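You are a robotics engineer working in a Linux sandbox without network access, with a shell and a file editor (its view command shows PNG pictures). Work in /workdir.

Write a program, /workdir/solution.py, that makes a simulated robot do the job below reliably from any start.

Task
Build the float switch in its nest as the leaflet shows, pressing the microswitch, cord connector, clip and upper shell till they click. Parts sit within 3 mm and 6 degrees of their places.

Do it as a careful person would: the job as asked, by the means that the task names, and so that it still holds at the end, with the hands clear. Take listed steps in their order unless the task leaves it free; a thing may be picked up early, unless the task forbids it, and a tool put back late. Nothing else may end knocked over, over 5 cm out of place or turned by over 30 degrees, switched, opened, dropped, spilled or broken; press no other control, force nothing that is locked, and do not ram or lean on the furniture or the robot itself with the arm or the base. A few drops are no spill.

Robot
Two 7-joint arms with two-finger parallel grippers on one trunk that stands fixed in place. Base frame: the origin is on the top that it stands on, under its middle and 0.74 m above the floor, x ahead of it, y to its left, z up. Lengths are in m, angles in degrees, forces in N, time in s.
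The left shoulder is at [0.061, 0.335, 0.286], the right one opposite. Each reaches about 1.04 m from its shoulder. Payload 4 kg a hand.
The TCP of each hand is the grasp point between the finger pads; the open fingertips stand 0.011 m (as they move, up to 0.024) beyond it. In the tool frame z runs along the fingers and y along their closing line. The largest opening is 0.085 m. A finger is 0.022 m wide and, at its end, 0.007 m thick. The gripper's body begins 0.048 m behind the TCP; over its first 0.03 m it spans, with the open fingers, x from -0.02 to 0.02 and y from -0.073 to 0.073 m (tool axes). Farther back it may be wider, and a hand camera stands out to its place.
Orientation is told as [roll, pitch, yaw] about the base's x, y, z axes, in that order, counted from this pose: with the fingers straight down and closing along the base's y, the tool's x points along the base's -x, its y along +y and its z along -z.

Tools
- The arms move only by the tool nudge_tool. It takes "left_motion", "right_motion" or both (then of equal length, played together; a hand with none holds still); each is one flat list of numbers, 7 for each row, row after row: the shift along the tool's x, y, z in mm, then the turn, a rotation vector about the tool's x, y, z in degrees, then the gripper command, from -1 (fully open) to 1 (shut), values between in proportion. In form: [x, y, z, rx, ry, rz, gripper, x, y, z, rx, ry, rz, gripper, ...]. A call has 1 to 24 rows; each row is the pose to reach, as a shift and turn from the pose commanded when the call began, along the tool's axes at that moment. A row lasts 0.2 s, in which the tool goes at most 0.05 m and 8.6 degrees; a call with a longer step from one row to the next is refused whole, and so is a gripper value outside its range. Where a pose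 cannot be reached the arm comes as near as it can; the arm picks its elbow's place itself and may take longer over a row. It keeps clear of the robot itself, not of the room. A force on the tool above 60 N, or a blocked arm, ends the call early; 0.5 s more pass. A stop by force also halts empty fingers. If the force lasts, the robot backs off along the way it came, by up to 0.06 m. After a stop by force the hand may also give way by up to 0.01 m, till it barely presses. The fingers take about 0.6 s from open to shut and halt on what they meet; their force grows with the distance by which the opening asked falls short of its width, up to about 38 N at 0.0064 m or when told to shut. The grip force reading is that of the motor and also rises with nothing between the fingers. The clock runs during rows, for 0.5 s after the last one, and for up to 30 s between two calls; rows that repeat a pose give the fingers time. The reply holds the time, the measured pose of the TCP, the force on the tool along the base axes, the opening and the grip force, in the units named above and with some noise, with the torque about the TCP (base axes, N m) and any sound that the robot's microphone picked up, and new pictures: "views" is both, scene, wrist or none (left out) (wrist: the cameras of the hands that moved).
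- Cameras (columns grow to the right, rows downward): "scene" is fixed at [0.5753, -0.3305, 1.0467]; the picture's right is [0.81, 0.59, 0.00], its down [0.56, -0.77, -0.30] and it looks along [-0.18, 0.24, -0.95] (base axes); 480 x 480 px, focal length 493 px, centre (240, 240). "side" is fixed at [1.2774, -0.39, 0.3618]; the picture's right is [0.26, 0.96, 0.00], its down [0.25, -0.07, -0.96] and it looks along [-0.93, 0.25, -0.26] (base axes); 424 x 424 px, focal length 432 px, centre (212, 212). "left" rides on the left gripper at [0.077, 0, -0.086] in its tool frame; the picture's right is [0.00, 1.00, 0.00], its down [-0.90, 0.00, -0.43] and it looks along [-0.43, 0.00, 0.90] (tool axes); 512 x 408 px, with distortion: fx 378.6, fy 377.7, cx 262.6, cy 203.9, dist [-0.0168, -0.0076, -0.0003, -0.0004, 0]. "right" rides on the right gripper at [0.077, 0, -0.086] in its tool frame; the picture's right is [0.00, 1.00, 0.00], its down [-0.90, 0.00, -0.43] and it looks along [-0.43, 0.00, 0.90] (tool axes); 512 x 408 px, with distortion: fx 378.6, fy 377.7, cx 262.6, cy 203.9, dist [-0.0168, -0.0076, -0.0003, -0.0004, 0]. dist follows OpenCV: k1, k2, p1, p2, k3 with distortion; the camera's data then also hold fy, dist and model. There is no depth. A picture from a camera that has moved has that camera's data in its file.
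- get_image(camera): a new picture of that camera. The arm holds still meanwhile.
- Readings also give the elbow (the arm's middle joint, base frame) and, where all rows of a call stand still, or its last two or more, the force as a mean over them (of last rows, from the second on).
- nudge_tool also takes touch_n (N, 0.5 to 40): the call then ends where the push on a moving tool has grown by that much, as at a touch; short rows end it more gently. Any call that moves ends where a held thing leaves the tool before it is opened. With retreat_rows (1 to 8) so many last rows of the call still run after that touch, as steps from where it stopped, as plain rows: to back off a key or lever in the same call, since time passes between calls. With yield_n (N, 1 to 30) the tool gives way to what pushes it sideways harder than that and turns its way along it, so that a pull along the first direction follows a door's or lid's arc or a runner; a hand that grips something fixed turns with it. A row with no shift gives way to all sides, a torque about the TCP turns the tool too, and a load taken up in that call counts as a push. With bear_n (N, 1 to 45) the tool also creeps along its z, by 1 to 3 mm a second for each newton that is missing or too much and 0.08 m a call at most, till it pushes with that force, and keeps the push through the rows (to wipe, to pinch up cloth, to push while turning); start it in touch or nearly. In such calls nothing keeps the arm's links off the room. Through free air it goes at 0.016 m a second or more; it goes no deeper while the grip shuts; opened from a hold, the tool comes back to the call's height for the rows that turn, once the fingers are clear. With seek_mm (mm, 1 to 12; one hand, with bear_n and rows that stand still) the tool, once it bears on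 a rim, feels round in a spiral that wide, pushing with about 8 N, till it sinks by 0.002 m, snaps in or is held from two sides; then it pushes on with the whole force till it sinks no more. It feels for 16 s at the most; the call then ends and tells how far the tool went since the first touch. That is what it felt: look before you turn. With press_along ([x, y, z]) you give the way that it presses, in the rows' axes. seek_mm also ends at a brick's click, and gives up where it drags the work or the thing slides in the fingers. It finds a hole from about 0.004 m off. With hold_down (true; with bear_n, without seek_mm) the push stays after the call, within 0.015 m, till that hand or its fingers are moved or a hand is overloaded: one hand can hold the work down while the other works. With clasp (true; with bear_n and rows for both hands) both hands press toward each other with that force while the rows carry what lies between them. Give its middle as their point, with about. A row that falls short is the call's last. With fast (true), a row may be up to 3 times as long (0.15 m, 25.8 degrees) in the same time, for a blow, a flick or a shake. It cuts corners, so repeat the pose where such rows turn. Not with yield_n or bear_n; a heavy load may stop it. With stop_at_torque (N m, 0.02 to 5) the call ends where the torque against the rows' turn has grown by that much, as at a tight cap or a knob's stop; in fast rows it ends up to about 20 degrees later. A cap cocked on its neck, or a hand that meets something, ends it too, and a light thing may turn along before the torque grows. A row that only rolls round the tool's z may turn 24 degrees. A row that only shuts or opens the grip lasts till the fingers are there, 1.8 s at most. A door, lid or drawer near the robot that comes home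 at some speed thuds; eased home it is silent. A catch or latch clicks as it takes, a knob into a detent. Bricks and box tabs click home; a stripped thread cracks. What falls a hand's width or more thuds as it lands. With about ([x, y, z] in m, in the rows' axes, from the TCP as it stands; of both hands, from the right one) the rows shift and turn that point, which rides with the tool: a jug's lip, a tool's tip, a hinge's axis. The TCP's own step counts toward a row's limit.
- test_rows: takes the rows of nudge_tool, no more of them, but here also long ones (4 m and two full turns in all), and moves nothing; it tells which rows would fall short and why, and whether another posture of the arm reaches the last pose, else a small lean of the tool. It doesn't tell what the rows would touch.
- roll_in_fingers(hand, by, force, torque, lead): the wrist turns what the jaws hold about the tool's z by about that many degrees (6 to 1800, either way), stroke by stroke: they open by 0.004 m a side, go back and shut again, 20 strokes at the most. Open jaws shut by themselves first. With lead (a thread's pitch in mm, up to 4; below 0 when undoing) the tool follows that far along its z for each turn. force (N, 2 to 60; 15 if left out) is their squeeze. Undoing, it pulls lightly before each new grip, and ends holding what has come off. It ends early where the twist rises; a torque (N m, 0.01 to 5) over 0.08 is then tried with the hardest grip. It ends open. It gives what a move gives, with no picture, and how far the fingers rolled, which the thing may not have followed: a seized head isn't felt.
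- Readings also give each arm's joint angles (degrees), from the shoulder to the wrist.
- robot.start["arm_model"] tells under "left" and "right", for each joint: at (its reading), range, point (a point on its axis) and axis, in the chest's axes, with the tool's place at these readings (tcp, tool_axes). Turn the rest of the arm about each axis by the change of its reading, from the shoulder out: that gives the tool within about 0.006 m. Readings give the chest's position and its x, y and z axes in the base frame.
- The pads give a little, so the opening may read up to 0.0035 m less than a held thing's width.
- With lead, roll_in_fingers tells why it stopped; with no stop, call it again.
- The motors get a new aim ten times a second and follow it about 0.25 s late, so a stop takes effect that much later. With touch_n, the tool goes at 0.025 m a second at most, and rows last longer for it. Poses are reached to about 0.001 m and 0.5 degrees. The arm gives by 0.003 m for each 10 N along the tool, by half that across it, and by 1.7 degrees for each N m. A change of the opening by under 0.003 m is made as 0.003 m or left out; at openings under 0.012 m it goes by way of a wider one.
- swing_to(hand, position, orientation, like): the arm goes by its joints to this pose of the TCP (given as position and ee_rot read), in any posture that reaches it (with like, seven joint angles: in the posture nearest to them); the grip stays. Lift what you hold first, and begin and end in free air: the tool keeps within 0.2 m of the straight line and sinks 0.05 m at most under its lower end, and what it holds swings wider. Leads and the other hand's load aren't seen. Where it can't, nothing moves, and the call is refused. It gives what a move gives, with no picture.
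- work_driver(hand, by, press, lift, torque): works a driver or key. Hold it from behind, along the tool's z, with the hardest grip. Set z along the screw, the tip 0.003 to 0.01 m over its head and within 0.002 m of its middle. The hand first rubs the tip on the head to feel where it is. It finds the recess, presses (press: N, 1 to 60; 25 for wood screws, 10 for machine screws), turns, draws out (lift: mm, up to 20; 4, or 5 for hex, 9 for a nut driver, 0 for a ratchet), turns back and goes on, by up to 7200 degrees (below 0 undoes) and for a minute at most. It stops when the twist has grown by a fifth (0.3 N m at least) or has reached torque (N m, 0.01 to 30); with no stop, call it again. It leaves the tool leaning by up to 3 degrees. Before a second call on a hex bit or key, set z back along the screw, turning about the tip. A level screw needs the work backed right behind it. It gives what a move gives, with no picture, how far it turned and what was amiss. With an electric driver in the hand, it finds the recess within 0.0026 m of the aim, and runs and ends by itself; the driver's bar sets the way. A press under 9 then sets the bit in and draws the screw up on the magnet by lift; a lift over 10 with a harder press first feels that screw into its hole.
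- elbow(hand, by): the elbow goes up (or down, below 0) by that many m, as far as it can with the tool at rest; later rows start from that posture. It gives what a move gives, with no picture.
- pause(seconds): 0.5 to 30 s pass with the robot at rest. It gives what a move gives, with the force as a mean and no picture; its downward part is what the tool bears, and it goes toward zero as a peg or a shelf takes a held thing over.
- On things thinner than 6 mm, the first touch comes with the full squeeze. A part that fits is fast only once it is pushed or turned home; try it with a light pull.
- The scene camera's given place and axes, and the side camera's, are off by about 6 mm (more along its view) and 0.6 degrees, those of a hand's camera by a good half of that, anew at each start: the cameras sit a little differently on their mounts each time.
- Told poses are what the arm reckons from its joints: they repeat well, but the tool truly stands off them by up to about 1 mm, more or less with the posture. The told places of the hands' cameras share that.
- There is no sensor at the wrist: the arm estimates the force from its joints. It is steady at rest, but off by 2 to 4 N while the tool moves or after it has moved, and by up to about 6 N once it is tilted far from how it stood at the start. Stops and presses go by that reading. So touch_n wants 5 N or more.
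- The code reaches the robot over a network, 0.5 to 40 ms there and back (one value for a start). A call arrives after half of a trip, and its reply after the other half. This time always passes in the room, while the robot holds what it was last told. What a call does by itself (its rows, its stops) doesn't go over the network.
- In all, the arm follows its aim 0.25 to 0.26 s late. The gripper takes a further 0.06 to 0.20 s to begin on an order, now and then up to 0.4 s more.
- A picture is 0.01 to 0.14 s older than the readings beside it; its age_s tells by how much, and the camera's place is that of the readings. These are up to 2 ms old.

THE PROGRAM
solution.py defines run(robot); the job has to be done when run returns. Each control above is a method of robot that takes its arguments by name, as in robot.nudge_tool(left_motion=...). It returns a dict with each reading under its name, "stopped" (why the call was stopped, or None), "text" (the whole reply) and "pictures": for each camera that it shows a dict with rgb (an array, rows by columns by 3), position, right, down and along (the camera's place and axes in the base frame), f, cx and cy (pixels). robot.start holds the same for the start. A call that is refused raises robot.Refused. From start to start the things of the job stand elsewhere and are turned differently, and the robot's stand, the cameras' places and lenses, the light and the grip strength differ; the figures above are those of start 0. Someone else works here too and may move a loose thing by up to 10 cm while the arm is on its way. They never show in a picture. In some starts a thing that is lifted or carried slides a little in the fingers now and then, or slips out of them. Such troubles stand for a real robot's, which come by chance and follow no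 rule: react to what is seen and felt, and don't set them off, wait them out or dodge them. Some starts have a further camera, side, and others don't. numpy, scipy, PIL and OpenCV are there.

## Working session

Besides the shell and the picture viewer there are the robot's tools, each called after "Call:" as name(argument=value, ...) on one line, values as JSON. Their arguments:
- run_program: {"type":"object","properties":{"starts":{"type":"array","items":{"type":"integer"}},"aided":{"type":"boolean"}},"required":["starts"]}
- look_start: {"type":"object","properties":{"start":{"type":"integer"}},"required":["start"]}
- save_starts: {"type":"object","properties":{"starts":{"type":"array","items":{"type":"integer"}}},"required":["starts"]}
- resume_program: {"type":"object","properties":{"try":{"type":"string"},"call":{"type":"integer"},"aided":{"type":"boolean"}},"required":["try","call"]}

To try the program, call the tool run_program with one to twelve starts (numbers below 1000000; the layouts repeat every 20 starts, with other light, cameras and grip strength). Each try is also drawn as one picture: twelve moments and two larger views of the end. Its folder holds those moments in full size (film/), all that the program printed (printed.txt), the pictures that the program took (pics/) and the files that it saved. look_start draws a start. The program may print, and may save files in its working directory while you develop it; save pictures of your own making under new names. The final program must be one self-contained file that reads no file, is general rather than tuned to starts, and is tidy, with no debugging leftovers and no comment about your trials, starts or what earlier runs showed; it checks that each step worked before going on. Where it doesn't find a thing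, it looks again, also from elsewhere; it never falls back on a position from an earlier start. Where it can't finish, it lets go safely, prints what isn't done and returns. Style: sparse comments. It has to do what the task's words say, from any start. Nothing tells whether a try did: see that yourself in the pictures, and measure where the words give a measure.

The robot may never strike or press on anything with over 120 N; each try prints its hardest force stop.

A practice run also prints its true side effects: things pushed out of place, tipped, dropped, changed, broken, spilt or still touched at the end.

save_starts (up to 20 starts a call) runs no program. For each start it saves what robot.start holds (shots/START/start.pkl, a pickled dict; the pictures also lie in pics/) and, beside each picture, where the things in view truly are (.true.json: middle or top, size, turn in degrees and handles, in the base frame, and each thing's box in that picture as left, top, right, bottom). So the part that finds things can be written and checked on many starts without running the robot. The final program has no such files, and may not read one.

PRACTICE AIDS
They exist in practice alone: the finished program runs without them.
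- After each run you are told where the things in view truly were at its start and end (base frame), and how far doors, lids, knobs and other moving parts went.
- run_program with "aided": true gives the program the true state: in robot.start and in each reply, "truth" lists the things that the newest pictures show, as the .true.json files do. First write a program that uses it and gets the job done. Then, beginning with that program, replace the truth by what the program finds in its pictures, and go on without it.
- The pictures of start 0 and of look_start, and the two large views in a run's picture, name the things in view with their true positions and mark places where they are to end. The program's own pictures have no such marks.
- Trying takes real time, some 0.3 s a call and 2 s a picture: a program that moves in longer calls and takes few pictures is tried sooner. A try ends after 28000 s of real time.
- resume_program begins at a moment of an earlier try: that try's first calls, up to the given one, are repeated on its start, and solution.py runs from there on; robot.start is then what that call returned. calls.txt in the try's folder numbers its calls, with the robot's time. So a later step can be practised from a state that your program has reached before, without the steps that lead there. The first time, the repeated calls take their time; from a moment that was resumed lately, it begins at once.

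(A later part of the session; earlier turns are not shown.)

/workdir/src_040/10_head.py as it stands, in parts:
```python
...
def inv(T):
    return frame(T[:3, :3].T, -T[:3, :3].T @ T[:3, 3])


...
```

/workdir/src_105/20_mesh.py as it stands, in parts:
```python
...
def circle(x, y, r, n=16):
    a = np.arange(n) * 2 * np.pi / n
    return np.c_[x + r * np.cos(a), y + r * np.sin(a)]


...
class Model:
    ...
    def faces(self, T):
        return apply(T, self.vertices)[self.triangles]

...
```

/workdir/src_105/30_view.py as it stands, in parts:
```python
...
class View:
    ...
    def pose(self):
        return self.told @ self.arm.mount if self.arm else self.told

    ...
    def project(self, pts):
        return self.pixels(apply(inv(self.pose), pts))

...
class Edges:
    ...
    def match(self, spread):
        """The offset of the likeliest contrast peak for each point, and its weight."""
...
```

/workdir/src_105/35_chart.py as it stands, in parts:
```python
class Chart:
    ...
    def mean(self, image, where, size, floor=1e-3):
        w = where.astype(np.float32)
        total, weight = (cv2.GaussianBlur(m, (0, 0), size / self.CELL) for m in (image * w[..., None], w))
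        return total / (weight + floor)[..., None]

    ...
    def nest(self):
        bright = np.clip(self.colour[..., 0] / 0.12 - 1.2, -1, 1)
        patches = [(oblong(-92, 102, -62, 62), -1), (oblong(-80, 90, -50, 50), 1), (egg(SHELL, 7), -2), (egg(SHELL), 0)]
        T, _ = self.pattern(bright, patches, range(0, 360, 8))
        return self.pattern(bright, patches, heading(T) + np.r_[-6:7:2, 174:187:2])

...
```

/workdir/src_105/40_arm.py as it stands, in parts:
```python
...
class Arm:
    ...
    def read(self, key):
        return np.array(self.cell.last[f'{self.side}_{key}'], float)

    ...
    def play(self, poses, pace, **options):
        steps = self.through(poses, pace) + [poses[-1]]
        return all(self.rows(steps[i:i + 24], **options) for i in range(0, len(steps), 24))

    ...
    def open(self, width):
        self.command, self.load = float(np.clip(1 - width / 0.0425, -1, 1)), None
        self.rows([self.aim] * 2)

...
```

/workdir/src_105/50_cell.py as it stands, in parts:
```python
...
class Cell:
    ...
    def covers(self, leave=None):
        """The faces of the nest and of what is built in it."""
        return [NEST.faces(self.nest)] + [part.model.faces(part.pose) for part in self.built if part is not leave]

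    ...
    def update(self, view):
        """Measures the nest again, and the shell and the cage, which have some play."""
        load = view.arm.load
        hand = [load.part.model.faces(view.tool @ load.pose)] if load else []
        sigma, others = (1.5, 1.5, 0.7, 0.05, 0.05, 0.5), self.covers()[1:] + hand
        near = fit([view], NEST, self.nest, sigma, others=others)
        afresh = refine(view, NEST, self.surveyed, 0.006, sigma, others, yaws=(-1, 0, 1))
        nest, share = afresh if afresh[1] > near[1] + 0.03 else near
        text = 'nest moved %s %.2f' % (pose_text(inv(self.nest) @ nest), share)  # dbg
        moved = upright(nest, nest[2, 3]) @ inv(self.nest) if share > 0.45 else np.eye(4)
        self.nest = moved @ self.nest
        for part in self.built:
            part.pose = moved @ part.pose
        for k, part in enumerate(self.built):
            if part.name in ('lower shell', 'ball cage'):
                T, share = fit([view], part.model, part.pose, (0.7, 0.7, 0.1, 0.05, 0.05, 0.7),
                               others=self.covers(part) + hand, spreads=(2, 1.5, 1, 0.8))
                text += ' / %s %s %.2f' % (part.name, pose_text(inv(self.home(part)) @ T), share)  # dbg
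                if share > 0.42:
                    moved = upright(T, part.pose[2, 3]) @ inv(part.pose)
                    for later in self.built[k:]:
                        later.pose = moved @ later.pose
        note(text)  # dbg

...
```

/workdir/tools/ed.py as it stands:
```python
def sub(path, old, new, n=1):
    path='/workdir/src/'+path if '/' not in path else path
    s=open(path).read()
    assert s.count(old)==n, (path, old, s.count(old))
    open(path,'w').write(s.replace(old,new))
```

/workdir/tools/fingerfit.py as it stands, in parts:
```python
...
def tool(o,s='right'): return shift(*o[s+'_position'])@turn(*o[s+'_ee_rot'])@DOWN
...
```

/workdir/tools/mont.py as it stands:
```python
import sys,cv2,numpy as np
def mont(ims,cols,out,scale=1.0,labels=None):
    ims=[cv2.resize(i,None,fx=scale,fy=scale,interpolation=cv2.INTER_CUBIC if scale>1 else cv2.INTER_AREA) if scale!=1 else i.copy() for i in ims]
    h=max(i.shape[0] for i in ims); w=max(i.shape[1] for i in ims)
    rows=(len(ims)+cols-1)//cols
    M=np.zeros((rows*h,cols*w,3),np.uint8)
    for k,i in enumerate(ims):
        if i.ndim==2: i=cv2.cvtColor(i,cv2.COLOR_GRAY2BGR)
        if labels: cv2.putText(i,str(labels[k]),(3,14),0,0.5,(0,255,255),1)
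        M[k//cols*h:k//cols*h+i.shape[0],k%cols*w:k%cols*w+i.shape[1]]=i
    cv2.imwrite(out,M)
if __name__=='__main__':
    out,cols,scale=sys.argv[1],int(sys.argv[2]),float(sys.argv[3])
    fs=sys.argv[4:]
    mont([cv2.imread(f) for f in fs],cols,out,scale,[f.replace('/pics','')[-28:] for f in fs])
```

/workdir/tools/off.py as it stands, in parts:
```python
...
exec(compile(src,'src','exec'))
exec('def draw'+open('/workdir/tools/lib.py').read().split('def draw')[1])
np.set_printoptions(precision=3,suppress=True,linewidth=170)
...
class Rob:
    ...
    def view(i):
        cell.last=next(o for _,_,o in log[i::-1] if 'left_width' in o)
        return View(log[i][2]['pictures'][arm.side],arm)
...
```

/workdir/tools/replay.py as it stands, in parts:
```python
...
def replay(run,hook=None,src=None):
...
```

```bash
cd /workdir && cat > tools/clipstat.py <<'E'
import glob,re,numpy as np,sys
rows=[]
for d in sorted(glob.glob('/workdir/runs/*')):
    n=int(d.split('/')[-1].split('_')[0])
    if n<int(sys.argv[1]): continue
    try: L=open(d+'/notes.txt').read().splitlines()
    except Exception: continue
    part='';U={}
    for l in L:
        if l.startswith('====='): part=l[6:].rsplit(' ',2)[0]
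        m=re.match(r'nest moved \((\S+) (\S+) .*?\) (\S+) / lower shell \((\S+) (\S+) .*?\) (\S+) / ball cage \((\S+) (\S+) .*?\) (\S+)',l)
        if m: U.setdefault(part,[]).append([float(x) for x in m.groups()])
        m=re.match(r'built clip \((\S+) (\S+)',l)
        if m: U['built']=[float(m[1]),float(m[2])]
    if 'clip' in U and 'steel ball' in U and len(U['clip'])>=3 and 'built' in U:
        pre=np.mean((U.get('striker',[])+U['steel ball'])[-4:],0); c=np.array(U['clip'])
        # effective estimate: keep the previous one where share<=0.42
        sh,cg=U['steel ball'][-1][3],U['steel ball'][-1][6]; out=[]
        for r in c[:2]:
            if r[5]>0.42: sh=r[3]
            if r[8]>0.42: cg=r[6]
            out.append(sh+cg-pre[3]-pre[6])
        rows.append((d[-12:],out[0],out[1],c[0][5],c[1][5],c[0][8],c[1][8],U['built'][0]))
for r in rows: 
    if abs(r[2])>0.5: print(r[0],np.round(r[1:],2))
A=np.array([r[1:] for r in rows]); print(len(A),A.mean(0).round(2),A.std(0).round(2))
print('corr',np.corrcoef(A[:,1],A[:,-1])[0,1])
E
python3 tools/clipstat.py 60
```

```text
064_start161 [0.98 1.08 0.43 0.48 0.54 0.39 0.1 ]
064_start166 [0.52 0.52 0.77 0.73 0.79 0.57 0.5 ]
064_start169 [0.72 0.72 0.43 0.5  0.51 0.39 0.4 ]
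064_start170 [0.88 0.98 0.54 0.53 0.64 0.39 0.6 ]
064_start171 [0.88 0.88 0.55 0.65 0.65 0.42 0.6 ]
070_start175 [0.75 0.75 0.67 0.62 0.71 0.5  0.6 ]
087_start184 [0.7  0.9  0.6  0.6  0.74 0.47 0.4 ]
087_start190 [0.57 0.57 0.76 0.77 0.78 0.63 0.4 ]
087_start193 [1.05 1.05 0.56 0.6  0.65 0.46 0.1 ]
099_start210 [0.58 0.58 0.71 0.73 0.71 0.54 0.3 ]
099_start215 [0.65 0.65 0.51 0.58 0.7  0.49 0.4 ]
100_start220 [0.57 0.68 0.71 0.77 0.74 0.59 0.4 ]
100_start222 [0.18 1.17 0.42 0.45 0.44 0.45 0.3 ]
105_start215 [0.68 1.08 0.49 0.56 0.67 0.39 0.8 ]
85 [0.21 0.21 0.68 0.67 0.69 0.49 0.33] [0.28 0.33 0.11 0.1  0.08 0.07 0.39]
corr 0.2743078270774783
```

```bash
cd /workdir && ls tools; cat tools/dbg.py | head -120; cat src/30_view.py
```

```text
ballset.py
base.py
blind.py
build.py
bundle.py
cal_extract.py
calls_m.py
cases.py
cellstub.py
clipstat.py
collect.py
crop.py
dbg.py
dragcov.py
dragrep.py
drift.py
drift2.py
ed.py
endt.py
fingerfit.py
fit.pkl
fit2.pkl
hov.py
kin.py
land.py
lib.py
mk_sits.py
mkset.py
mont.py
nests.pkl
off.py
pfit.py
refit.py
rep.py
replay.py
shapes.py
show.py
stat_built.py
t_aim.py
t_back.py
t_c33.py
t_cage.py
t_cal.py
t_cal2.py
t_chart.py
t_dir.py
t_empty.py
t_flip.py
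t_home.py
t_hover.py
t_leaf.py
t_leaf2.py
t_leaf3.py
t_low.py
t_mast.py
t_mc.py
t_mc2.py
t_mc3.py
t_off.py
t_off2.py
t_offs.py
t_orth.py
t_reg.py
t_rest.py
t_scene.py
t_sits.py
t_slid.py
t_slid2.py
t_slid3.py
t_slid4.py
t_slid5.py
t_spots.py
t_strk.py
t_strk2.py
t_survey.py
t_upd.py
t_upper.py
tl.py
tline.py
up.py
x1.py
x_drag.py
x_drop.py
x_flip.py
x_fresh.py
x_kick.py
x_mid.py
x_peek.py
x_press.py
x_probe.py
x_prov.py
x_rep.py
x_roll.py
x_side.py
x_slip.py
x_two.py


import pickle, time as _time
np.set_printoptions(precision=4, suppress=True, linewidth=170)
def note(*a):
    line = ' '.join(str(round(float(x), 3) if isinstance(x, (float, np.floating)) else x) for x in a)
    with open('notes.txt', 'a') as f: f.write(line + '\n')
    if line.startswith(('TROUBLE no click', 'END')): print(line[:110], flush=True)
def pose_text(T):
    return '(%.1f %.1f %.1f | %.1f %.1f %.1f)' % (*T[:3, 3] * 1000, *Rotation.from_matrix(T[:3, :3]).as_euler('xyz', degrees=True))
_TRUTH = {}
VERBOSE = False
def truth_text(cell, p):
    t = _TRUTH.get(p.name.replace('clip', 'cage clip'))
    if not t: return ''
    c = apply(inv(cell.nest @ SEAT), t['centre']) * 1000
    return 'TRUE c(%.1f %.1f %.1f) yaw %.0f tilt %s z %s' % (*c, wrap(t['yaw'] - heading(cell.nest)), t['tilt'], t['foot_top_z'])
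def truth_world(p):
    t = _TRUTH.get(p.name.replace('clip', 'cage clip'))
    return '' if not t else 'TRUE c(%.1f %.1f %.1f) yaw %s tilt %s z %s' % (*np.multiply(t['centre'], 1000), t['yaw'], t['tilt'], t['foot_top_z'])
_KEYS = ('hardest press', 'stops so far', 'time', 'left_', 'right_', 'left joints', 'right joints', 'chest', 'picture', 'truth')
def trace(cell, name, a):
    extra = [l for l in cell.last['text'].split('\n') if l and not l.startswith(_KEYS)]
    if extra: note('   [%s t=%.1f]' % (name, cell.last['time']), ' / '.join(extra)[:400])
_run = run
_CASES = []
_astray = Cell.recognise_astray
def _spy_astray(cell, view, part):
    case = dict(part=part.name, first=len(cell.robot.log) - 1, nest=cell.nest, leaflet=cell.leaflet, side=view.arm.side,
                parts={p.name: (p.pose, p.spot) for p in cell.parts}, built=[p.name for p in cell.built], mount=view.arm.mount)
    t0 = _time.process_time()
    T = _astray(cell, view, part)
    case.update(second=len(cell.robot.log) - 1, found=T, truth=_TRUTH.get(part.name.replace('clip', 'cage clip')))
    note('astray took', _time.process_time() - t0, 'views', case['first'], case['second'])
    _CASES.append(case)
    return T
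Cell.recognise_astray = _spy_astray
REPLAY = None
class _Spy:
    def __init__(s, robot):
        s.r = robot; s.start = robot.start; s.Refused = robot.Refused; s.log = []; s.old = []
        if REPLAY:
            import glob
            s.start, old = pickle.load(open(glob.glob('/workdir/runs/' + REPLAY[0])[0] + '/log.pkl', 'rb'))
            s.old = old[:REPLAY[1]]
    def __getattr__(s, k):
        def f(**a):
            if len(s.log) < len(s.old):
                k0, a0, o = s.old[len(s.log)]
                if k0 != k: raise SystemExit('replay diverged at %d: %s / %s' % (len(s.log), k0, k))
                if len(s.log) == len(s.old) - 1: note('>>>>> LIVE')
            else:
                o = getattr(s.r, k)(**a)
            for t in o.get('truth', []) or []: _TRUTH[t['name']] = t
            s.log.append((k, a, o))
            return o
        return f
def run(robot):
    spy = _Spy(robot); t0 = _time.time()
    try:
        _run(spy)
    finally:
        note('END sim time', max([o.get('time', 0) for _, _, o in spy.log] + [0]), 'calls', len(spy.log), 'real', round(_time.time() - t0))
        pickle.dump(_CASES, open('cases.pkl', 'wb'))
        pickle.dump((dict(spy.start), spy.log), open('log.pkl', 'wb'))
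# ---------------------------------------------------------------- pictures

FLAT = (4, 4, 0.5, 0.1, 0.1, 8)
CHANCE = 0.2


def log_colour(rgb):
    r, g, b = np.moveaxis(np.log(rgb + 8), -1, 0)
    return np.stack([(r + g + b) / 3, r - g, b - g], axis=-1).astype(np.float32)


def bench_colour(colours):
    """The bench is the greenest large surface in a picture."""
    if len(colours) < 50:
        return np.zeros(3, np.float32)
    grey = colours[:, 1] + colours[:, 2]
    bench = np.median(colours[grey <= np.percentile(grey, 50)], axis=0)
    off = np.linalg.norm(colours[:, 1:] - bench[1:], axis=1)
    return np.median(colours[off <= max(0.05, off.min())], axis=0)


def told_pose(picture):
    axes = np.array([picture['right'], picture['down'], picture['along']], float).T
    return frame(Rotation.from_matrix(axes).as_matrix(), picture['position'])


class View:
    """A picture with its camera; a hand camera's pose follows its arm's calibration."""

    def __init__(self, picture, arm=None):
        self.told = shift(z=arm.lift) @ told_pose(picture) @ arm.stray if arm else told_pose(picture)
        self.arm, self.body = arm, None
        self.f = np.array([picture['f'], picture.get('fy', picture['f'])], float)
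        self.c = np.array([picture['cx'], picture['cy']], float) - (0 if arm else 0.5)
        self.dist = np.array(picture.get('dist', np.zeros(5)), float)
        self.rgb = np.asarray(picture['rgb'])[..., :3].astype(np.float32)
        self.size = np.array(self.rgb.shape[1::-1])
        light = self.rgb.mean(2)
        r, g, b = self.rgb.transpose(2, 0, 1) / (light + 25)
        tint = cv2.GaussianBlur(np.dstack([r - g, (r + g) / 2 - b]), (0, 0), 0.9)
        shade = cv2.GaussianBlur(2 * np.sqrt((light + 25) / 130), (0, 0), 0.6)
        self.features = np.dstack([shade, 1.3 * tint[..., 0], 0.9 * tint[..., 1]])
        self.tool = self.told @ inv(CAMERA)
        self.fingers = finger_model(arm.width).faces(self.tool) if arm else np.zeros((0, 3, 3))

    @property
    def pose(self):
        return self.told @ self.arm.mount if self.arm else self.told

    def oriented(self):
        """Saturated contrast across eight directions, spread by a pixel or two."""
        gx, gy = (cv2.Sobel(self.features, cv2.CV_32F, *d) / 8 for d in ((1, 0), (0, 1)))
        c = np.array([np.linalg.norm(gx * math.cos(a) + gy * math.sin(a), axis=2) for a in np.arange(8) * np.pi / 8])
        c = np.maximum(c - 0.5 * np.roll(c, 4, axis=0), 0)
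        return np.array([cv2.GaussianBlur(cv2.dilate(m, np.ones((3, 3))), (0, 0), 0.8) for m in c / (c + 0.04)])

    def pixels(self, cam):
        x, y = (cam[..., :2] / np.maximum(cam[..., 2:], 0.01)).T
        k1, k2, p1, p2, k3 = self.dist
        r2 = np.minimum(x * x + y * y, 1.5)
        s = 1 + r2 * (k1 + r2 * (k2 + r2 * k3))
        bent = np.array([x * s + 2 * p1 * x * y + p2 * (r2 + 2 * x * x),
                         y * s + 2 * p2 * x * y + p1 * (r2 + 2 * y * y)])
        return bent.T * self.f + self.c

    def project(self, pts):
        return self.pixels(apply(inv(self.pose), pts))

    def ground(self, uv, z=0.0):
        """Where the rays through pixels meet a level plane."""
        K = np.array([[self.f[0], 0, self.c[0]], [0, self.f[1], self.c[1]], [0, 0, 1]])
        xy = cv2.undistortPoints(np.array(uv, float).reshape(-1, 1, 2), K, self.dist)[:, 0]
        T = self.pose
        rays = np.c_[xy, np.ones(len(xy))] @ T[:3, :3].T
        return (T[:3, 3] + rays * ((z - T[2, 3]) / np.minimum(rays[:, 2:], -0.01))).reshape(*np.shape(uv)[:-1], 3)

    def inside(self, uv, margin=0):
        return np.all((uv >= margin) & (uv <= self.size - 1 - margin), axis=-1)

    def covered(self, spheres=(), faces=()):
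        """A mask of the pixels behind the fingers, some spheres and some triangles."""
        mask = np.zeros(self.size[::-1], np.uint8)
        for *centre, radius in spheres:
            x, y, z = apply(inv(self.pose), centre)
            if z > radius and math.hypot(x, y) < 1.2 * z:
                u, v = self.project([centre])[0]
                cv2.circle(mask, (int(u), int(v)), int(self.f[0] * radius * math.hypot(x, y, z) / z ** 2), 1, -1)
        triangles = np.vstack([self.fingers, *faces])
        cam = apply(inv(self.pose), triangles.reshape(-1, 3))
        uv = np.clip(self.pixels(cam), -3000, 3000).reshape(-1, 3, 2)
        for corners in uv[(cam[:, 2].reshape(-1, 3) > 0.01).all(1)]:
            cv2.fillConvexPoly(mask, np.round(corners).astype(np.int32), 1)
        return cv2.dilate(mask, np.ones((3, 3))).astype(np.float32)

    def sample(self, image, uv):
        flat = uv.reshape(-1, uv.shape[-2], 2).astype(np.float32)
        out = cv2.remap(image, flat[..., 0], flat[..., 1], cv2.INTER_LINEAR, borderMode=cv2.BORDER_REPLICATE)
        return out.reshape(uv.shape[:-1] + image.shape[2:])


class Edges:
    """A model's visible edge points in one view, with the picture's contrast across each."""
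    STEP = 0.5

    def __init__(self, view, model, T, reach, others=(), spacing=3.5):
        self.view, self.reach = view, reach
        eye = view.pose[:3, 3]
        local_eye = apply(inv(T), eye)
        self.scale = np.linalg.norm(local_eye - model.middle) / view.f[0]
        local, along = model.outline(local_eye, spacing * self.scale)
        pts = apply(T, local)
        uv = view.project(pts)
        tangent = unit(view.project(apply(T, local + 1e-4 * along)) - uv)
        normal = tangent[:, ::-1] * [1, -1]
        keep = view.inside(uv, 4) & ~hidden(eye, pts, model.faces(T))
        cover = np.vstack([view.fingers, *others])
        if len(cover) and keep.any():
            across = normal @ view.pose[:3, :2].T * 2.5 * self.scale
            lifted = pts + unit(eye - pts) * 0.001
            keep &= ~(hidden(eye, lifted + across, cover) | hidden(eye, lifted - across, cover))
        self.local, self.uv, self.normal, tangent = local[keep], uv[keep], normal[keep], tangent[keep]
        self.offsets = np.arange(-reach - 1, reach + 1.01, self.STEP)
        self.contrast = np.zeros((len(self.uv), len(self.offsets)))
        if reach and len(self.uv):
            spots = self.uv[:, None] + self.offsets[None, :, None] * self.normal[:, None]
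            profile = np.mean([view.sample(view.features, spots + k * tangent[:, None])
                               for k in (-1.5, -0.5, 0.5, 1.5)], axis=0)
            self.contrast[:, 1:-1] = np.linalg.norm(profile[:, 2:] - profile[:, :-2], axis=2)

    def cells(self):
        """The direction, row and column of each point in the view's oriented contrast."""
        u, v = np.round(self.uv).astype(int).T
        return np.round(np.arctan2(self.normal[:, 1], self.normal[:, 0]) * 8 / np.pi).astype(int) % 8, v, u

    def moved(self, T):
        """How far each point lies along its normal at another pose, in pixels."""
        return ((self.view.project(apply(T, self.local)) - self.uv) * self.normal).sum(1)

    def match(self, spread):
        """The offset of the likeliest contrast peak for each point, and its weight."""
        c = self.contrast
        peak = np.zeros(c.shape, bool)
        peak[:, 2:-2] = (c[:, 2:-2] >= c[:, 1:-3]) & (c[:, 2:-2] > c[:, 3:-1])
        merit = peak * c / (c + 0.1) * np.exp(-0.5 * (self.offsets / spread) ** 2)
        k = np.clip(merit.argmax(1), 1, c.shape[1] - 2)
        i = np.arange(len(c))
        a, b, e = c[i, k - 1], c[i, k], c[i, k + 1]
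        fine = np.clip(0.5 * (a - e) / np.minimum(a - 2 * b + e, -1e-6), -0.5, 0.5)
        return self.offsets[k] + fine * self.STEP, (merit[i, k] > 0) * b ** 2 / (b ** 2 + 0.04 ** 2)


def fit(views, model, T, sigma, anchor=None, others=(), spreads=(3, 2, 1.3, 1, 0.8)):
    """The pose near T that lays a model's edges on the pictures' edges, and the share of them found.

    sigma is how far T may be off (mm and degrees) along and about the anchor's axes.
    """
    anchor = T if anchor is None else anchor
    scale = np.r_[np.multiply(sigma[:3], MM), np.radians(sigma[3:])]
    x, found = np.zeros(6), [0.0]

    def at(x):
        return anchor @ twist(x * scale) @ inv(anchor) @ T

    for spread in spreads:
        H, b, found = np.eye(6), -x, []
        for view in views:
            edges = Edges(view, model, at(x), int(2 * spread + 2), others)
            if len(edges.uv) > 5:
                d, w = edges.match(spread)
                found += list(w * np.exp(-0.5 * (d / 0.7) ** 2))
                w = w / (1 + (d / (0.6 * spread)) ** 2) ** 2
                J = np.array([edges.moved(at(x + 0.01 * u)) for u in np.eye(6)]) / 0.01
                H, b = H + (J * w) @ J.T, b + J @ (w * d)
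        x = x + np.linalg.solve(H, b)
    return at(x), float(np.sum(found) / max(len(found), 25))


def matches(view, model, poses, reach, others=(), level=True):
    """Slides each pose over the picture by up to reach (m), level or square to the view; its best score and place."""
    eye = view.pose[:3, 3]
    r = int(np.clip(reach * view.f[0] / np.linalg.norm(eye - poses[0][:3, 3]), 2, 70))
    windows = np.lib.stride_tricks.sliding_window_view(
        np.pad(view.oriented, ((0, 0), (r, r), (r, r))), (2 * r + 1, 2 * r + 1), axis=(1, 2))
    for T in poses:
        edges = Edges(view, model, T, 0, others, spacing=3 + np.ptp(model.vertices) / 0.04)
        if len(edges.uv) < 8:
            yield -math.inf, T
            continue
        score = (windows[edges.cells()].sum(0) - CHANCE * len(edges.uv)) / math.sqrt(len(edges.uv))
        best = np.array(np.unravel_index(score.argmax(), score.shape))[::-1] - r
        middle = apply(T, model.middle)
        if level:
            by = view.ground(view.project(middle[None]) + best, middle[2])[0] - middle
        else:
            by = view.pose[:3, :2] @ (best / view.f) * ((middle - eye) @ view.pose[:3, 2])
        yield float(score.max()), shift(*by) @ T


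def ranked(hits):
    return sorted(hits, key=lambda hit: -hit[0])


def refine(view, model, T, reach, sigma, others=(), yaws=(0,)):
    """Short searches about a pose, each followed by a fit with sigma along the base's axes; the best of them."""
    hits = matches(view, model, [shift(*T[:3, 3]) @ turn(z=a) @ frame(T[:3, :3]) for a in yaws], reach, others)
    return best_of(fit([view], model, T, sigma, shift(*T[:3, 3]), others) for _, T in hits)


def best_of(results):
    return max(results, key=lambda result: result[1])


def backward(view, part, T, share, others=()):
    """Whether a picture shows a part rather the other way round than in a pose that has some share of its edges."""
    _, turned = fit([view], part.model, T @ part.half_turn, (1.5,) * 6, others=others)
    return len(part.turns) == 1 and turned > share + 0.04


def sift(view, part, bench, known):
    """The view with only the edges that lie near a part's colour and belong to no known model."""
    colour = part.round | (part.mismatch(log_colour(cv2.GaussianBlur(view.rgb, (0, 0), 1)) - bench) < 25)
    taken = np.zeros(view.oriented.shape, bool)
    for model, T in known:
        taken[Edges(view, model, T, 0, spacing=1).cells()] = True
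    sifted = copy.copy(view)
    sifted.oriented = (view.oriented * ndimage.maximum_filter(colour, 7)
                       * ~ndimage.maximum_filter(taken, (3, 5, 5), mode='wrap'))
    return sifted


def stereo(views, model, poses, reach):
    """Each pose moved to where two views agree on it, with its score."""
    eyes = np.array([view.pose[:3, 3] for view in views])
    for (first, A), (second, B) in zip(*(matches(view, model, poses, reach, level=False) for view in views)):
        rays = unit([apply(A, model.middle), apply(B, model.middle)] - eyes)
        a, b = eyes + np.linalg.lstsq(rays.T * [1, -1], eyes[1] - eyes[0], rcond=None)[0][:, None] * rays
        miss = max(0, np.linalg.norm(a - b) / MM - 2)
        yield first + second - miss / 2, shift(*(a + b) / 2 - apply(A, model.middle)) @ A


def tumble(views, part, middle):
    """Poses of a part with its middle near a point, turned anyhow, that two views agree on; the best first."""
    model, rng = part.model, np.random.default_rng(0)
    turns = [T[:3, :3] for T in part.lies()] + list(Rotation.random(1500 * part.small, rng).as_matrix())
    hits = ranked(stereo(views, model, [frame(R, middle - R @ model.middle) for R in turns], 0.016))
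    for spread in np.radians([] if part.round else [9, 6, 3]):
        parents = part.distinct(hits, 12, 15)
        poses = [T @ shift(*model.middle) @ twist(np.r_[0, 0, 0, rng.normal(0, spread, 3)]) @ shift(*-model.middle)
                 for T in parents for _ in range(25)]
        hits = ranked(stereo(views, model, parents + poses, 0.005))
    return part.distinct(hits, 6, 15)


def settle(views, part, T, others):
    """Fits a part that may lie anyhow."""
    sigma = (2, 2, 2) + (0.01 if part.round else 5,) * 3
    return fit(views, part.model, T, sigma, shift(*apply(T, part.model.middle)), others)


def agreement(views, model, T, others):
    """How much some views speak for a pose, and the share of its edges that they show; each may be a little off."""
    counts = [len(Edges(view, model, T, 0, others).uv) for view in views]
    shares = [fit([view], model, T, (1, 1, 0.2, 0.1, 0.1, 0.1), shift(*T[:3, 3]), others)[1] for view in views]
    return np.subtract(shares, CHANCE / 2) @ np.sqrt(counts), np.mean(shares)


def surface_colour(view, model, T, others):
    """The mean colour of a picture where a model would show."""
    faces, eye = model.faces(T), view.pose[:3, 3]
    pts = np.einsum('kc,fcx->kfx', 0.2 + 0.4 * np.eye(3), faces).reshape(-1, 3)
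    areas = np.tile(np.cross(faces[:, 1] - faces[:, 0], faces[:, 2] - faces[:, 0]), (3, 1))
    uv = view.project(pts)
    seen = view.inside(uv) & ~hidden(eye, pts, np.vstack([view.fingers, *others]))
    weights = np.maximum((areas * (eye - pts)).sum(1), 0) * seen
    return weights @ log_colour(view.sample(view.rgb, uv)) / (weights.sum() + 1e-15)


def print_shows(view, T):
    """Above zero if the top of a microswitch in some pose shows its white print, below if it is plain."""
    if unit(view.pose[:3, 3] - T[:3, 3]) @ T[:3, 2] < 0.25:
        return 0
    patches = (np.array(list(itertools.product(range(-6, -1), ys, [10.3]))) * MM
               for ys in (range(-4, 5), (-10, -9, -8, 8, 9, 10)))
    middle, sides = (view.sample(view.rgb, view.project(apply(T, patch))).mean() for patch in patches)
    return math.log((middle + 8) / (sides + 8)) - 0.12
```

```bash
cd /workdir && cat tools/replay.py; cat tools/t_upd.py; cat tools/show.py | head -40; cat tools/lib.py | head -30
```

```text
# replays a run's log through the run's own solution.py, offline; hook(ns) may patch it
import sys,pickle,glob,os,time
class Diverged(Exception): pass
def replay(run,hook=None,src=None):
    d=glob.glob('/workdir/runs/%s*'%run)[0]
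    start,log=pickle.load(open(d+'/log.pkl','rb'))
    ns={}; code=src or open(d+'/solution.py').read()
    exec(compile(code,'sol','exec'),ns)
    ns['note']=lambda *a:None; ns['trace']=lambda *a:None
    ns.setdefault('pose_text',lambda T:''); ns.setdefault('truth_text',lambda *a:''); ns.setdefault('truth_world',lambda *a:''); ns['VERBOSE']=False
    class R:
        class Refused(Exception): pass
        def __init__(s): s.start=start; s.log=[]
        def __getattr__(s,k):
            def f(**a):
                if len(s.log)>=len(log) or log[len(s.log)][0]!=k: raise Diverged(len(s.log))
                s.log.append(log[len(s.log)]); return s.log[-1][2]
            return f
    if hook: hook(ns)
    r=R()
    try: ns['Builder'](r).run()
    except Diverged as e: print('diverged at',e,'of',len(log))
    return ns
exec(open('/workdir/tools/off.py').read())
import re
start,log=pickle.load(open('runs/028_start27/log.pkl','rb'))
c=pickle.load(open('runs/028_start27/cases.pkl','rb'))
L=open('runs/028_start27/notes.txt').read().splitlines()
nest=shift(.3005,-.0549,-.0006)@turn(z=-90); ref=nest.copy()
k=0
for l in L:
    m=re.match(r'nest moved \((\S+) (\S+) (\S+) \| \S+ \S+ (\S+)\) (\S+)',l)
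    if m:
        x,y,z,a,s=map(float,m.groups())
        if s>0.4: nest=nest@shift(x*MM,y*MM,z*MM)@turn(z=a)
        k+=1
        if k>26: print(pose_text(inv(ref)@nest),s,end='; ')
print()
r=Rob(); r.start=start; r.log=[]; b=Builder(r); cell=b.cell; cell.nest=ref
for p in cell.parts[:7]: p.pose=ref@SEAT@p.place; cell.built.append(p)
mounts={x['side']:x['mount'] for x in c}
up=cell.parts[7]
for i in (443,451,485,487,491,598,621,623,626):
    side=log[i][1]['camera']; arm=next(a for a in cell.arms if a.side==side); arm.mount=mounts[side]
    cell.last=next(o for _,_,o in log[i::-1] if 'left_width' in o)
    v=View(log[i][2]['pictures'][side],arm)
    t=next(t for t in log[i][2]['truth'] if t['name']=='upper shell')
    hand=[up.model.faces(shift(*t['centre'])@turn(z=t['yaw'])@shift(*-up.model.middle))] if i>460 else []
    sigma, others = (1.5, 1.5, 0.7, 0.05, 0.05, 0.5), cell.covers()[1:] + hand
    T,s=fit([v],NEST,ref,sigma,others=others); T2,s2=refine(v,NEST,ref,0.006,sigma,others,yaws=(-1,0,1))
    print(i,side,pose_text(inv(ref)@T),round(s,2),pose_text(inv(ref)@T2),round(s2,2))
import pickle,sys,cv2,numpy as np,glob
sys.path.insert(0,'/workdir/tools')
from mont import mont
# usage: show.py run t0 t1 [cols scale x0 x1 y0 y1]
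import os,json
d=glob.glob(f'/workdir/runs/{int(sys.argv[1]):03d}_*')[0]; a,b=int(sys.argv[2]),int(sys.argv[3])
cols,scale,x0,x1,y0,y1=(list(map(float,sys.argv[4:]))+[4,1.6,130,400,150,408][len(sys.argv)-4:])
fs=[f for f in sorted(glob.glob(d+'/pics/*.png')) if a<=int(os.path.basename(f).split('_')[0])<=b]
ims=[(255*(cv2.imread(f)[int(y0):int(y1),int(x0):int(x1)]/255.)**0.75).astype(np.uint8) for f in fs]
mont(ims,int(cols),'/workdir/view/a.png',scale,[os.path.basename(f)[:-4] for f in fs]); print(len(fs))
import sys,pickle,json,glob
sys.path.insert(0,'/workdir/tools')
from mont import mont
for f in sorted(glob.glob('/workdir/src/[0-3]*.py')): exec(compile(open(f).read(),f,'exec'))
np.set_printoptions(precision=3,suppress=True,linewidth=170)
class FakeArm:
    def __init__(s,w=0.0851): s.mount=np.eye(4); s.width=w
def draw(view,items,half=None,scale=3,others=(),gamma=0.7,centre=None):
    im=(255*(view.rgb[...,::-1]/255)**gamma).astype(np.uint8)
    Es=[Edges(view,m,T,2,others=others,spacing=2.5) for m,T in items]
    uv=np.vstack([e.uv for e in Es])
    if not len(uv): return np.zeros((90,90,3),np.uint8)
    c=(uv.min(0)+uv.max(0))/2 if centre is None else np.array(centre)
    if half is None: half=int((uv.max(0)-uv.min(0)).max()/2+8)
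    c=np.round(c).astype(int)
    hx,hy=(half,half) if np.isscalar(half) else half
    M=np.array([[scale,0,scale*(hx-c[0])],[0,scale,scale*(hy-c[1])]],float)
    out=cv2.warpAffine(im,M,(int(2*hx*scale),int(2*hy*scale)),flags=cv2.INTER_CUBIC)
    for e,col in zip(Es,[(255,0,255),(0,255,255),(0,255,0),(255,255,0),(0,0,255),(255,0,0),(255,255,255),(0,128,255),(128,0,255)]):
        for p in e.uv@M[:,:2].T+M[:,2]: cv2.circle(out,tuple(np.round(p*8).astype(int)),7,col,-1,cv2.LINE_AA,3)
    return out
```

```bash
cd /workdir && cat > tools/t_clipview.py <<'E'
import sys,copy
exec(open('/workdir/tools/lib.py').read())
from replay import replay
ims=[]
for run in sys.argv[1:]:
    class Stop(BaseException): pass
    def hook(ns):
        old=ns['Cell'].update; n=[0]
        def update(cell,view):
            load=view.arm.load
            if load and load.part.name=='clip':
                n[0]+=1
                hand=[load.part.model.faces(view.tool@load.pose)]
                before=[p.pose.copy() for p in cell.built]; nb=cell.nest.copy()
                old(cell,view)
                moved=cell.nest@np.linalg.inv(nb)
                if n[0]==1:
                    for poses in ([moved@b for b in before],[p.pose for p in cell.built]):
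                        im=(255*(view.rgb[...,::-1]/255)**0.7).astype(np.uint8)
                        c=view.project(poses[0][None,:3,3])[0]; s=3.6; hx,hy=135,100
                        M=np.array([[s,0,s*(hx-c[0])],[0,s,s*(hy-c[1])]],float)
                        out=cv2.warpAffine(im,M,(int(2*hx*s),int(2*hy*s)),flags=cv2.INTER_CUBIC)
                        for k,col in ((0,(255,0,255)),(3,(0,255,0))):
                            p=cell.built[k]
                            e=ns['Edges'](view,p.model,poses[k],2,others=cell.covers(p)+hand,spacing=3.5)
                            for q in e.uv@M[:,:2].T+M[:,2]: cv2.circle(out,tuple(np.round(q*8).astype(int)),9,col,-1,cv2.LINE_AA,3)
                        ims.append(out)
                    raise Stop
            else: old(cell,view)
        ns['Cell'].update=update
        ns['Builder'].withdraw=lambda s:None
    try: replay(run,hook)
    except Stop: pass
mont(ims,2,'/workdir/view/a.png',1,['']*len(ims))
E
time python3 tools/t_clipview.py 105_start215 100_start222
```

```text
Trouble: no hand could grip the lower shell where it lay
Trouble: no hand could grip the microswitch where it lay
Trouble: no hand could grip the cord connector where it lay
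Trouble: no hand could grip the ball cage where it lay
Trouble: no hand could grip the striker where it lay
Trouble: no hand could grip the clip where it lay
Trouble: the lower shell slipped out of the fingers
Trouble: the microswitch is not as it was seen
real	1m55.322s
user	2m52.520s
sys	0m0.480s
```

View /workdir/view/a.png

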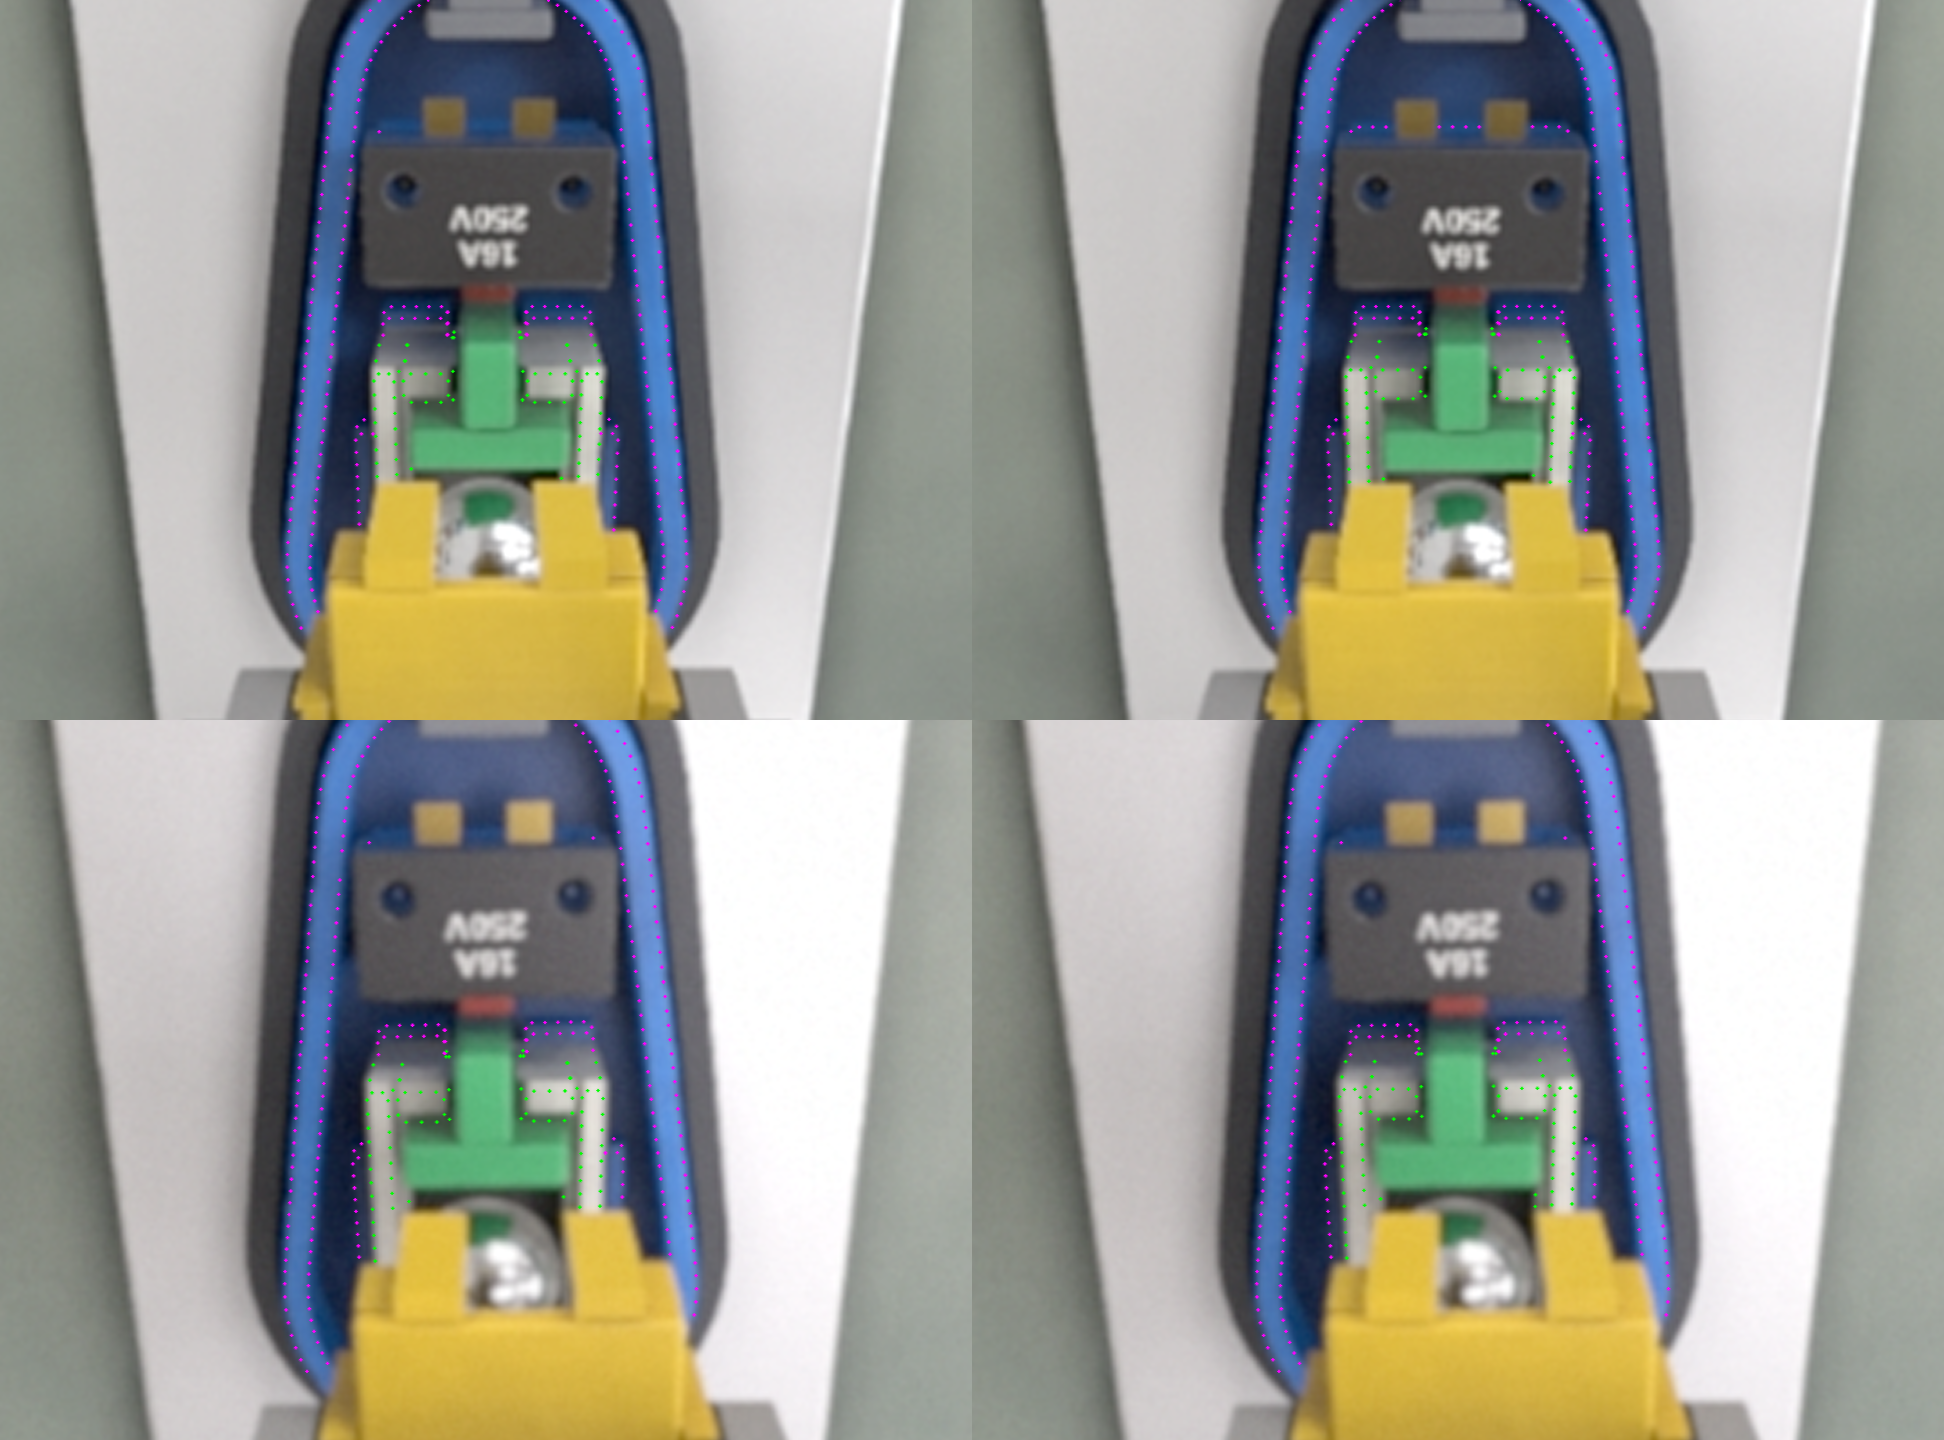

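```bash
cd /workdir && python3 - <<'E'
exec(open('tools/ed.py').read())
sub('50_cell.py', '''"""Measures the nest again, and the shell and the cage, which have some play."""''', '''"""Measures the nest again, and the shell and the cage, which have some play, unless the clip hides them."""''')
sub('50_cell.py', '''            if part.name in ('lower shell', 'ball cage'):
''', '''            if part.name in ('lower shell', 'ball cage') and not (load and load.part.name == 'clip'):
''')
E
awk 'length>120 && !/# dbg/' src/*.py; python3 tools/build.py
cat > tools/clipt.py <<'E'
import pickle,glob,sys,re,numpy as np
for b in sys.argv[1:]:
  for d in sorted(glob.glob('/workdir/runs/%s_*'%b)):
    s,log=pickle.load(open(d+'/log.pkl','rb')); L=open(d+'/notes.txt').read().splitlines()
    c0=[int(l.split()[-1]) for l in L if l.startswith('===== clip')][0]
    print(d[-12:]); last=None; nest=None
    for i,(k,a,o) in enumerate(log):
        t={t['name']:t for t in o.get('truth') or []}
        if i>=c0-1 and 'lower shell' in t and 'ball cage' in t:
            y=np.radians(t['lower shell']['yaw']); u=np.array([np.cos(y),np.sin(y),0])
            if nest is None: nest=np.array(t['lower shell']['centre'])
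            r=[round(float((np.array(t[n]['centre'])-nest)@u*1000),1) if n in t and np.linalg.norm(np.array(t[n]['centre'])-nest)<0.045 else None for n in ('lower shell','ball cage','striker','steel ball','cage clip')]
            if r!=last: print('   ',i,'shell cage striker ball clip',r)
            last=r
E
python3 tools/clipt.py 105
```

```text
2069 lines
105_start200
    250 shell cage striker ball clip [0.0, -17.0, 5.0, -20.0, None]
    278 shell cage striker ball clip [0.0, -17.0, 5.0, -20.0, -17.0]
    281 shell cage striker ball clip [0.0, -17.0, 5.0, -20.0, -16.0]
    288 shell cage striker ball clip [0.0, -17.0, 4.0, -20.0, -17.0]
    289 shell cage striker ball clip [0.0, -18.0, 4.0, -20.0, -18.0]
    325 shell cage striker ball clip [0.0, -18.0, 3.0, -20.0, -18.0]
    336 shell cage striker ball clip [0.0, -18.0, 3.0, -21.0, -18.0]
    337 shell cage striker ball clip [0.0, -18.0, 3.0, -20.0, -18.0]
105_start208
    264 shell cage striker ball clip [0.0, -17.0, 4.0, -20.0, None]
    292 shell cage striker ball clip [0.0, -17.0, 4.0, -20.0, -17.0]
    295 shell cage striker ball clip [0.0, -17.0, 4.0, -19.0, -17.0]
    302 shell cage striker ball clip [0.0, -17.0, 4.0, -20.0, -17.0]
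    359 shell cage striker ball clip [0.0, -17.0, 4.0, -20.0, -18.0]
    360 shell cage striker ball clip [0.0, -18.0, 4.0, -20.0, -18.0]
105_start213
    266 shell cage striker ball clip [0.0, -17.0, 4.0, -21.0, None]
    294 shell cage striker ball clip [0.0, -17.0, 4.0, -21.0, -17.0]
    306 shell cage striker ball clip [0.0, -18.0, 4.0, -21.0, -18.0]
105_start215
    317 shell cage striker ball clip [0.0, -18.4, 2.8, -21.2, None]
    352 shell cage striker ball clip [0.0, -18.4, 2.8, -21.2, -17.7]
    354 shell cage striker ball clip [0.0, -18.4, 2.8, -21.2, -17.0]
    355 shell cage striker ball clip [0.0, -17.0, 4.9, -17.7, -17.0]
    363 shell cage striker ball clip [0.0, -17.0, 4.9, -17.0, -17.0]
    364 shell cage striker ball clip [0.0, -17.0, 4.9, -17.7, -17.7]
    366 shell cage striker ball clip [0.0, -17.0, 4.9, -17.0, -17.7]
    367 shell cage striker ball clip [0.0, -17.7, 4.9, -18.4, -17.7]
    368 shell cage striker ball clip [0.0, -17.7, 4.2, -18.4, -17.7]
    425 shell cage striker ball clip [0.0, -17.0, 4.9, -17.0, -17.0]
    428 shell cage striker ball clip [0.0, -17.0, 4.2, -17.0, -17.0]
    433 shell cage striker ball clip [0.0, -17.7, 4.2, -17.7, -17.7]
    434 shell cage striker ball clip [0.0, -17.7, 4.2, -18.4, -17.7]
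    437 shell cage striker ball clip [-0.7, -18.4, 4.2, -18.4, -18.4]
```

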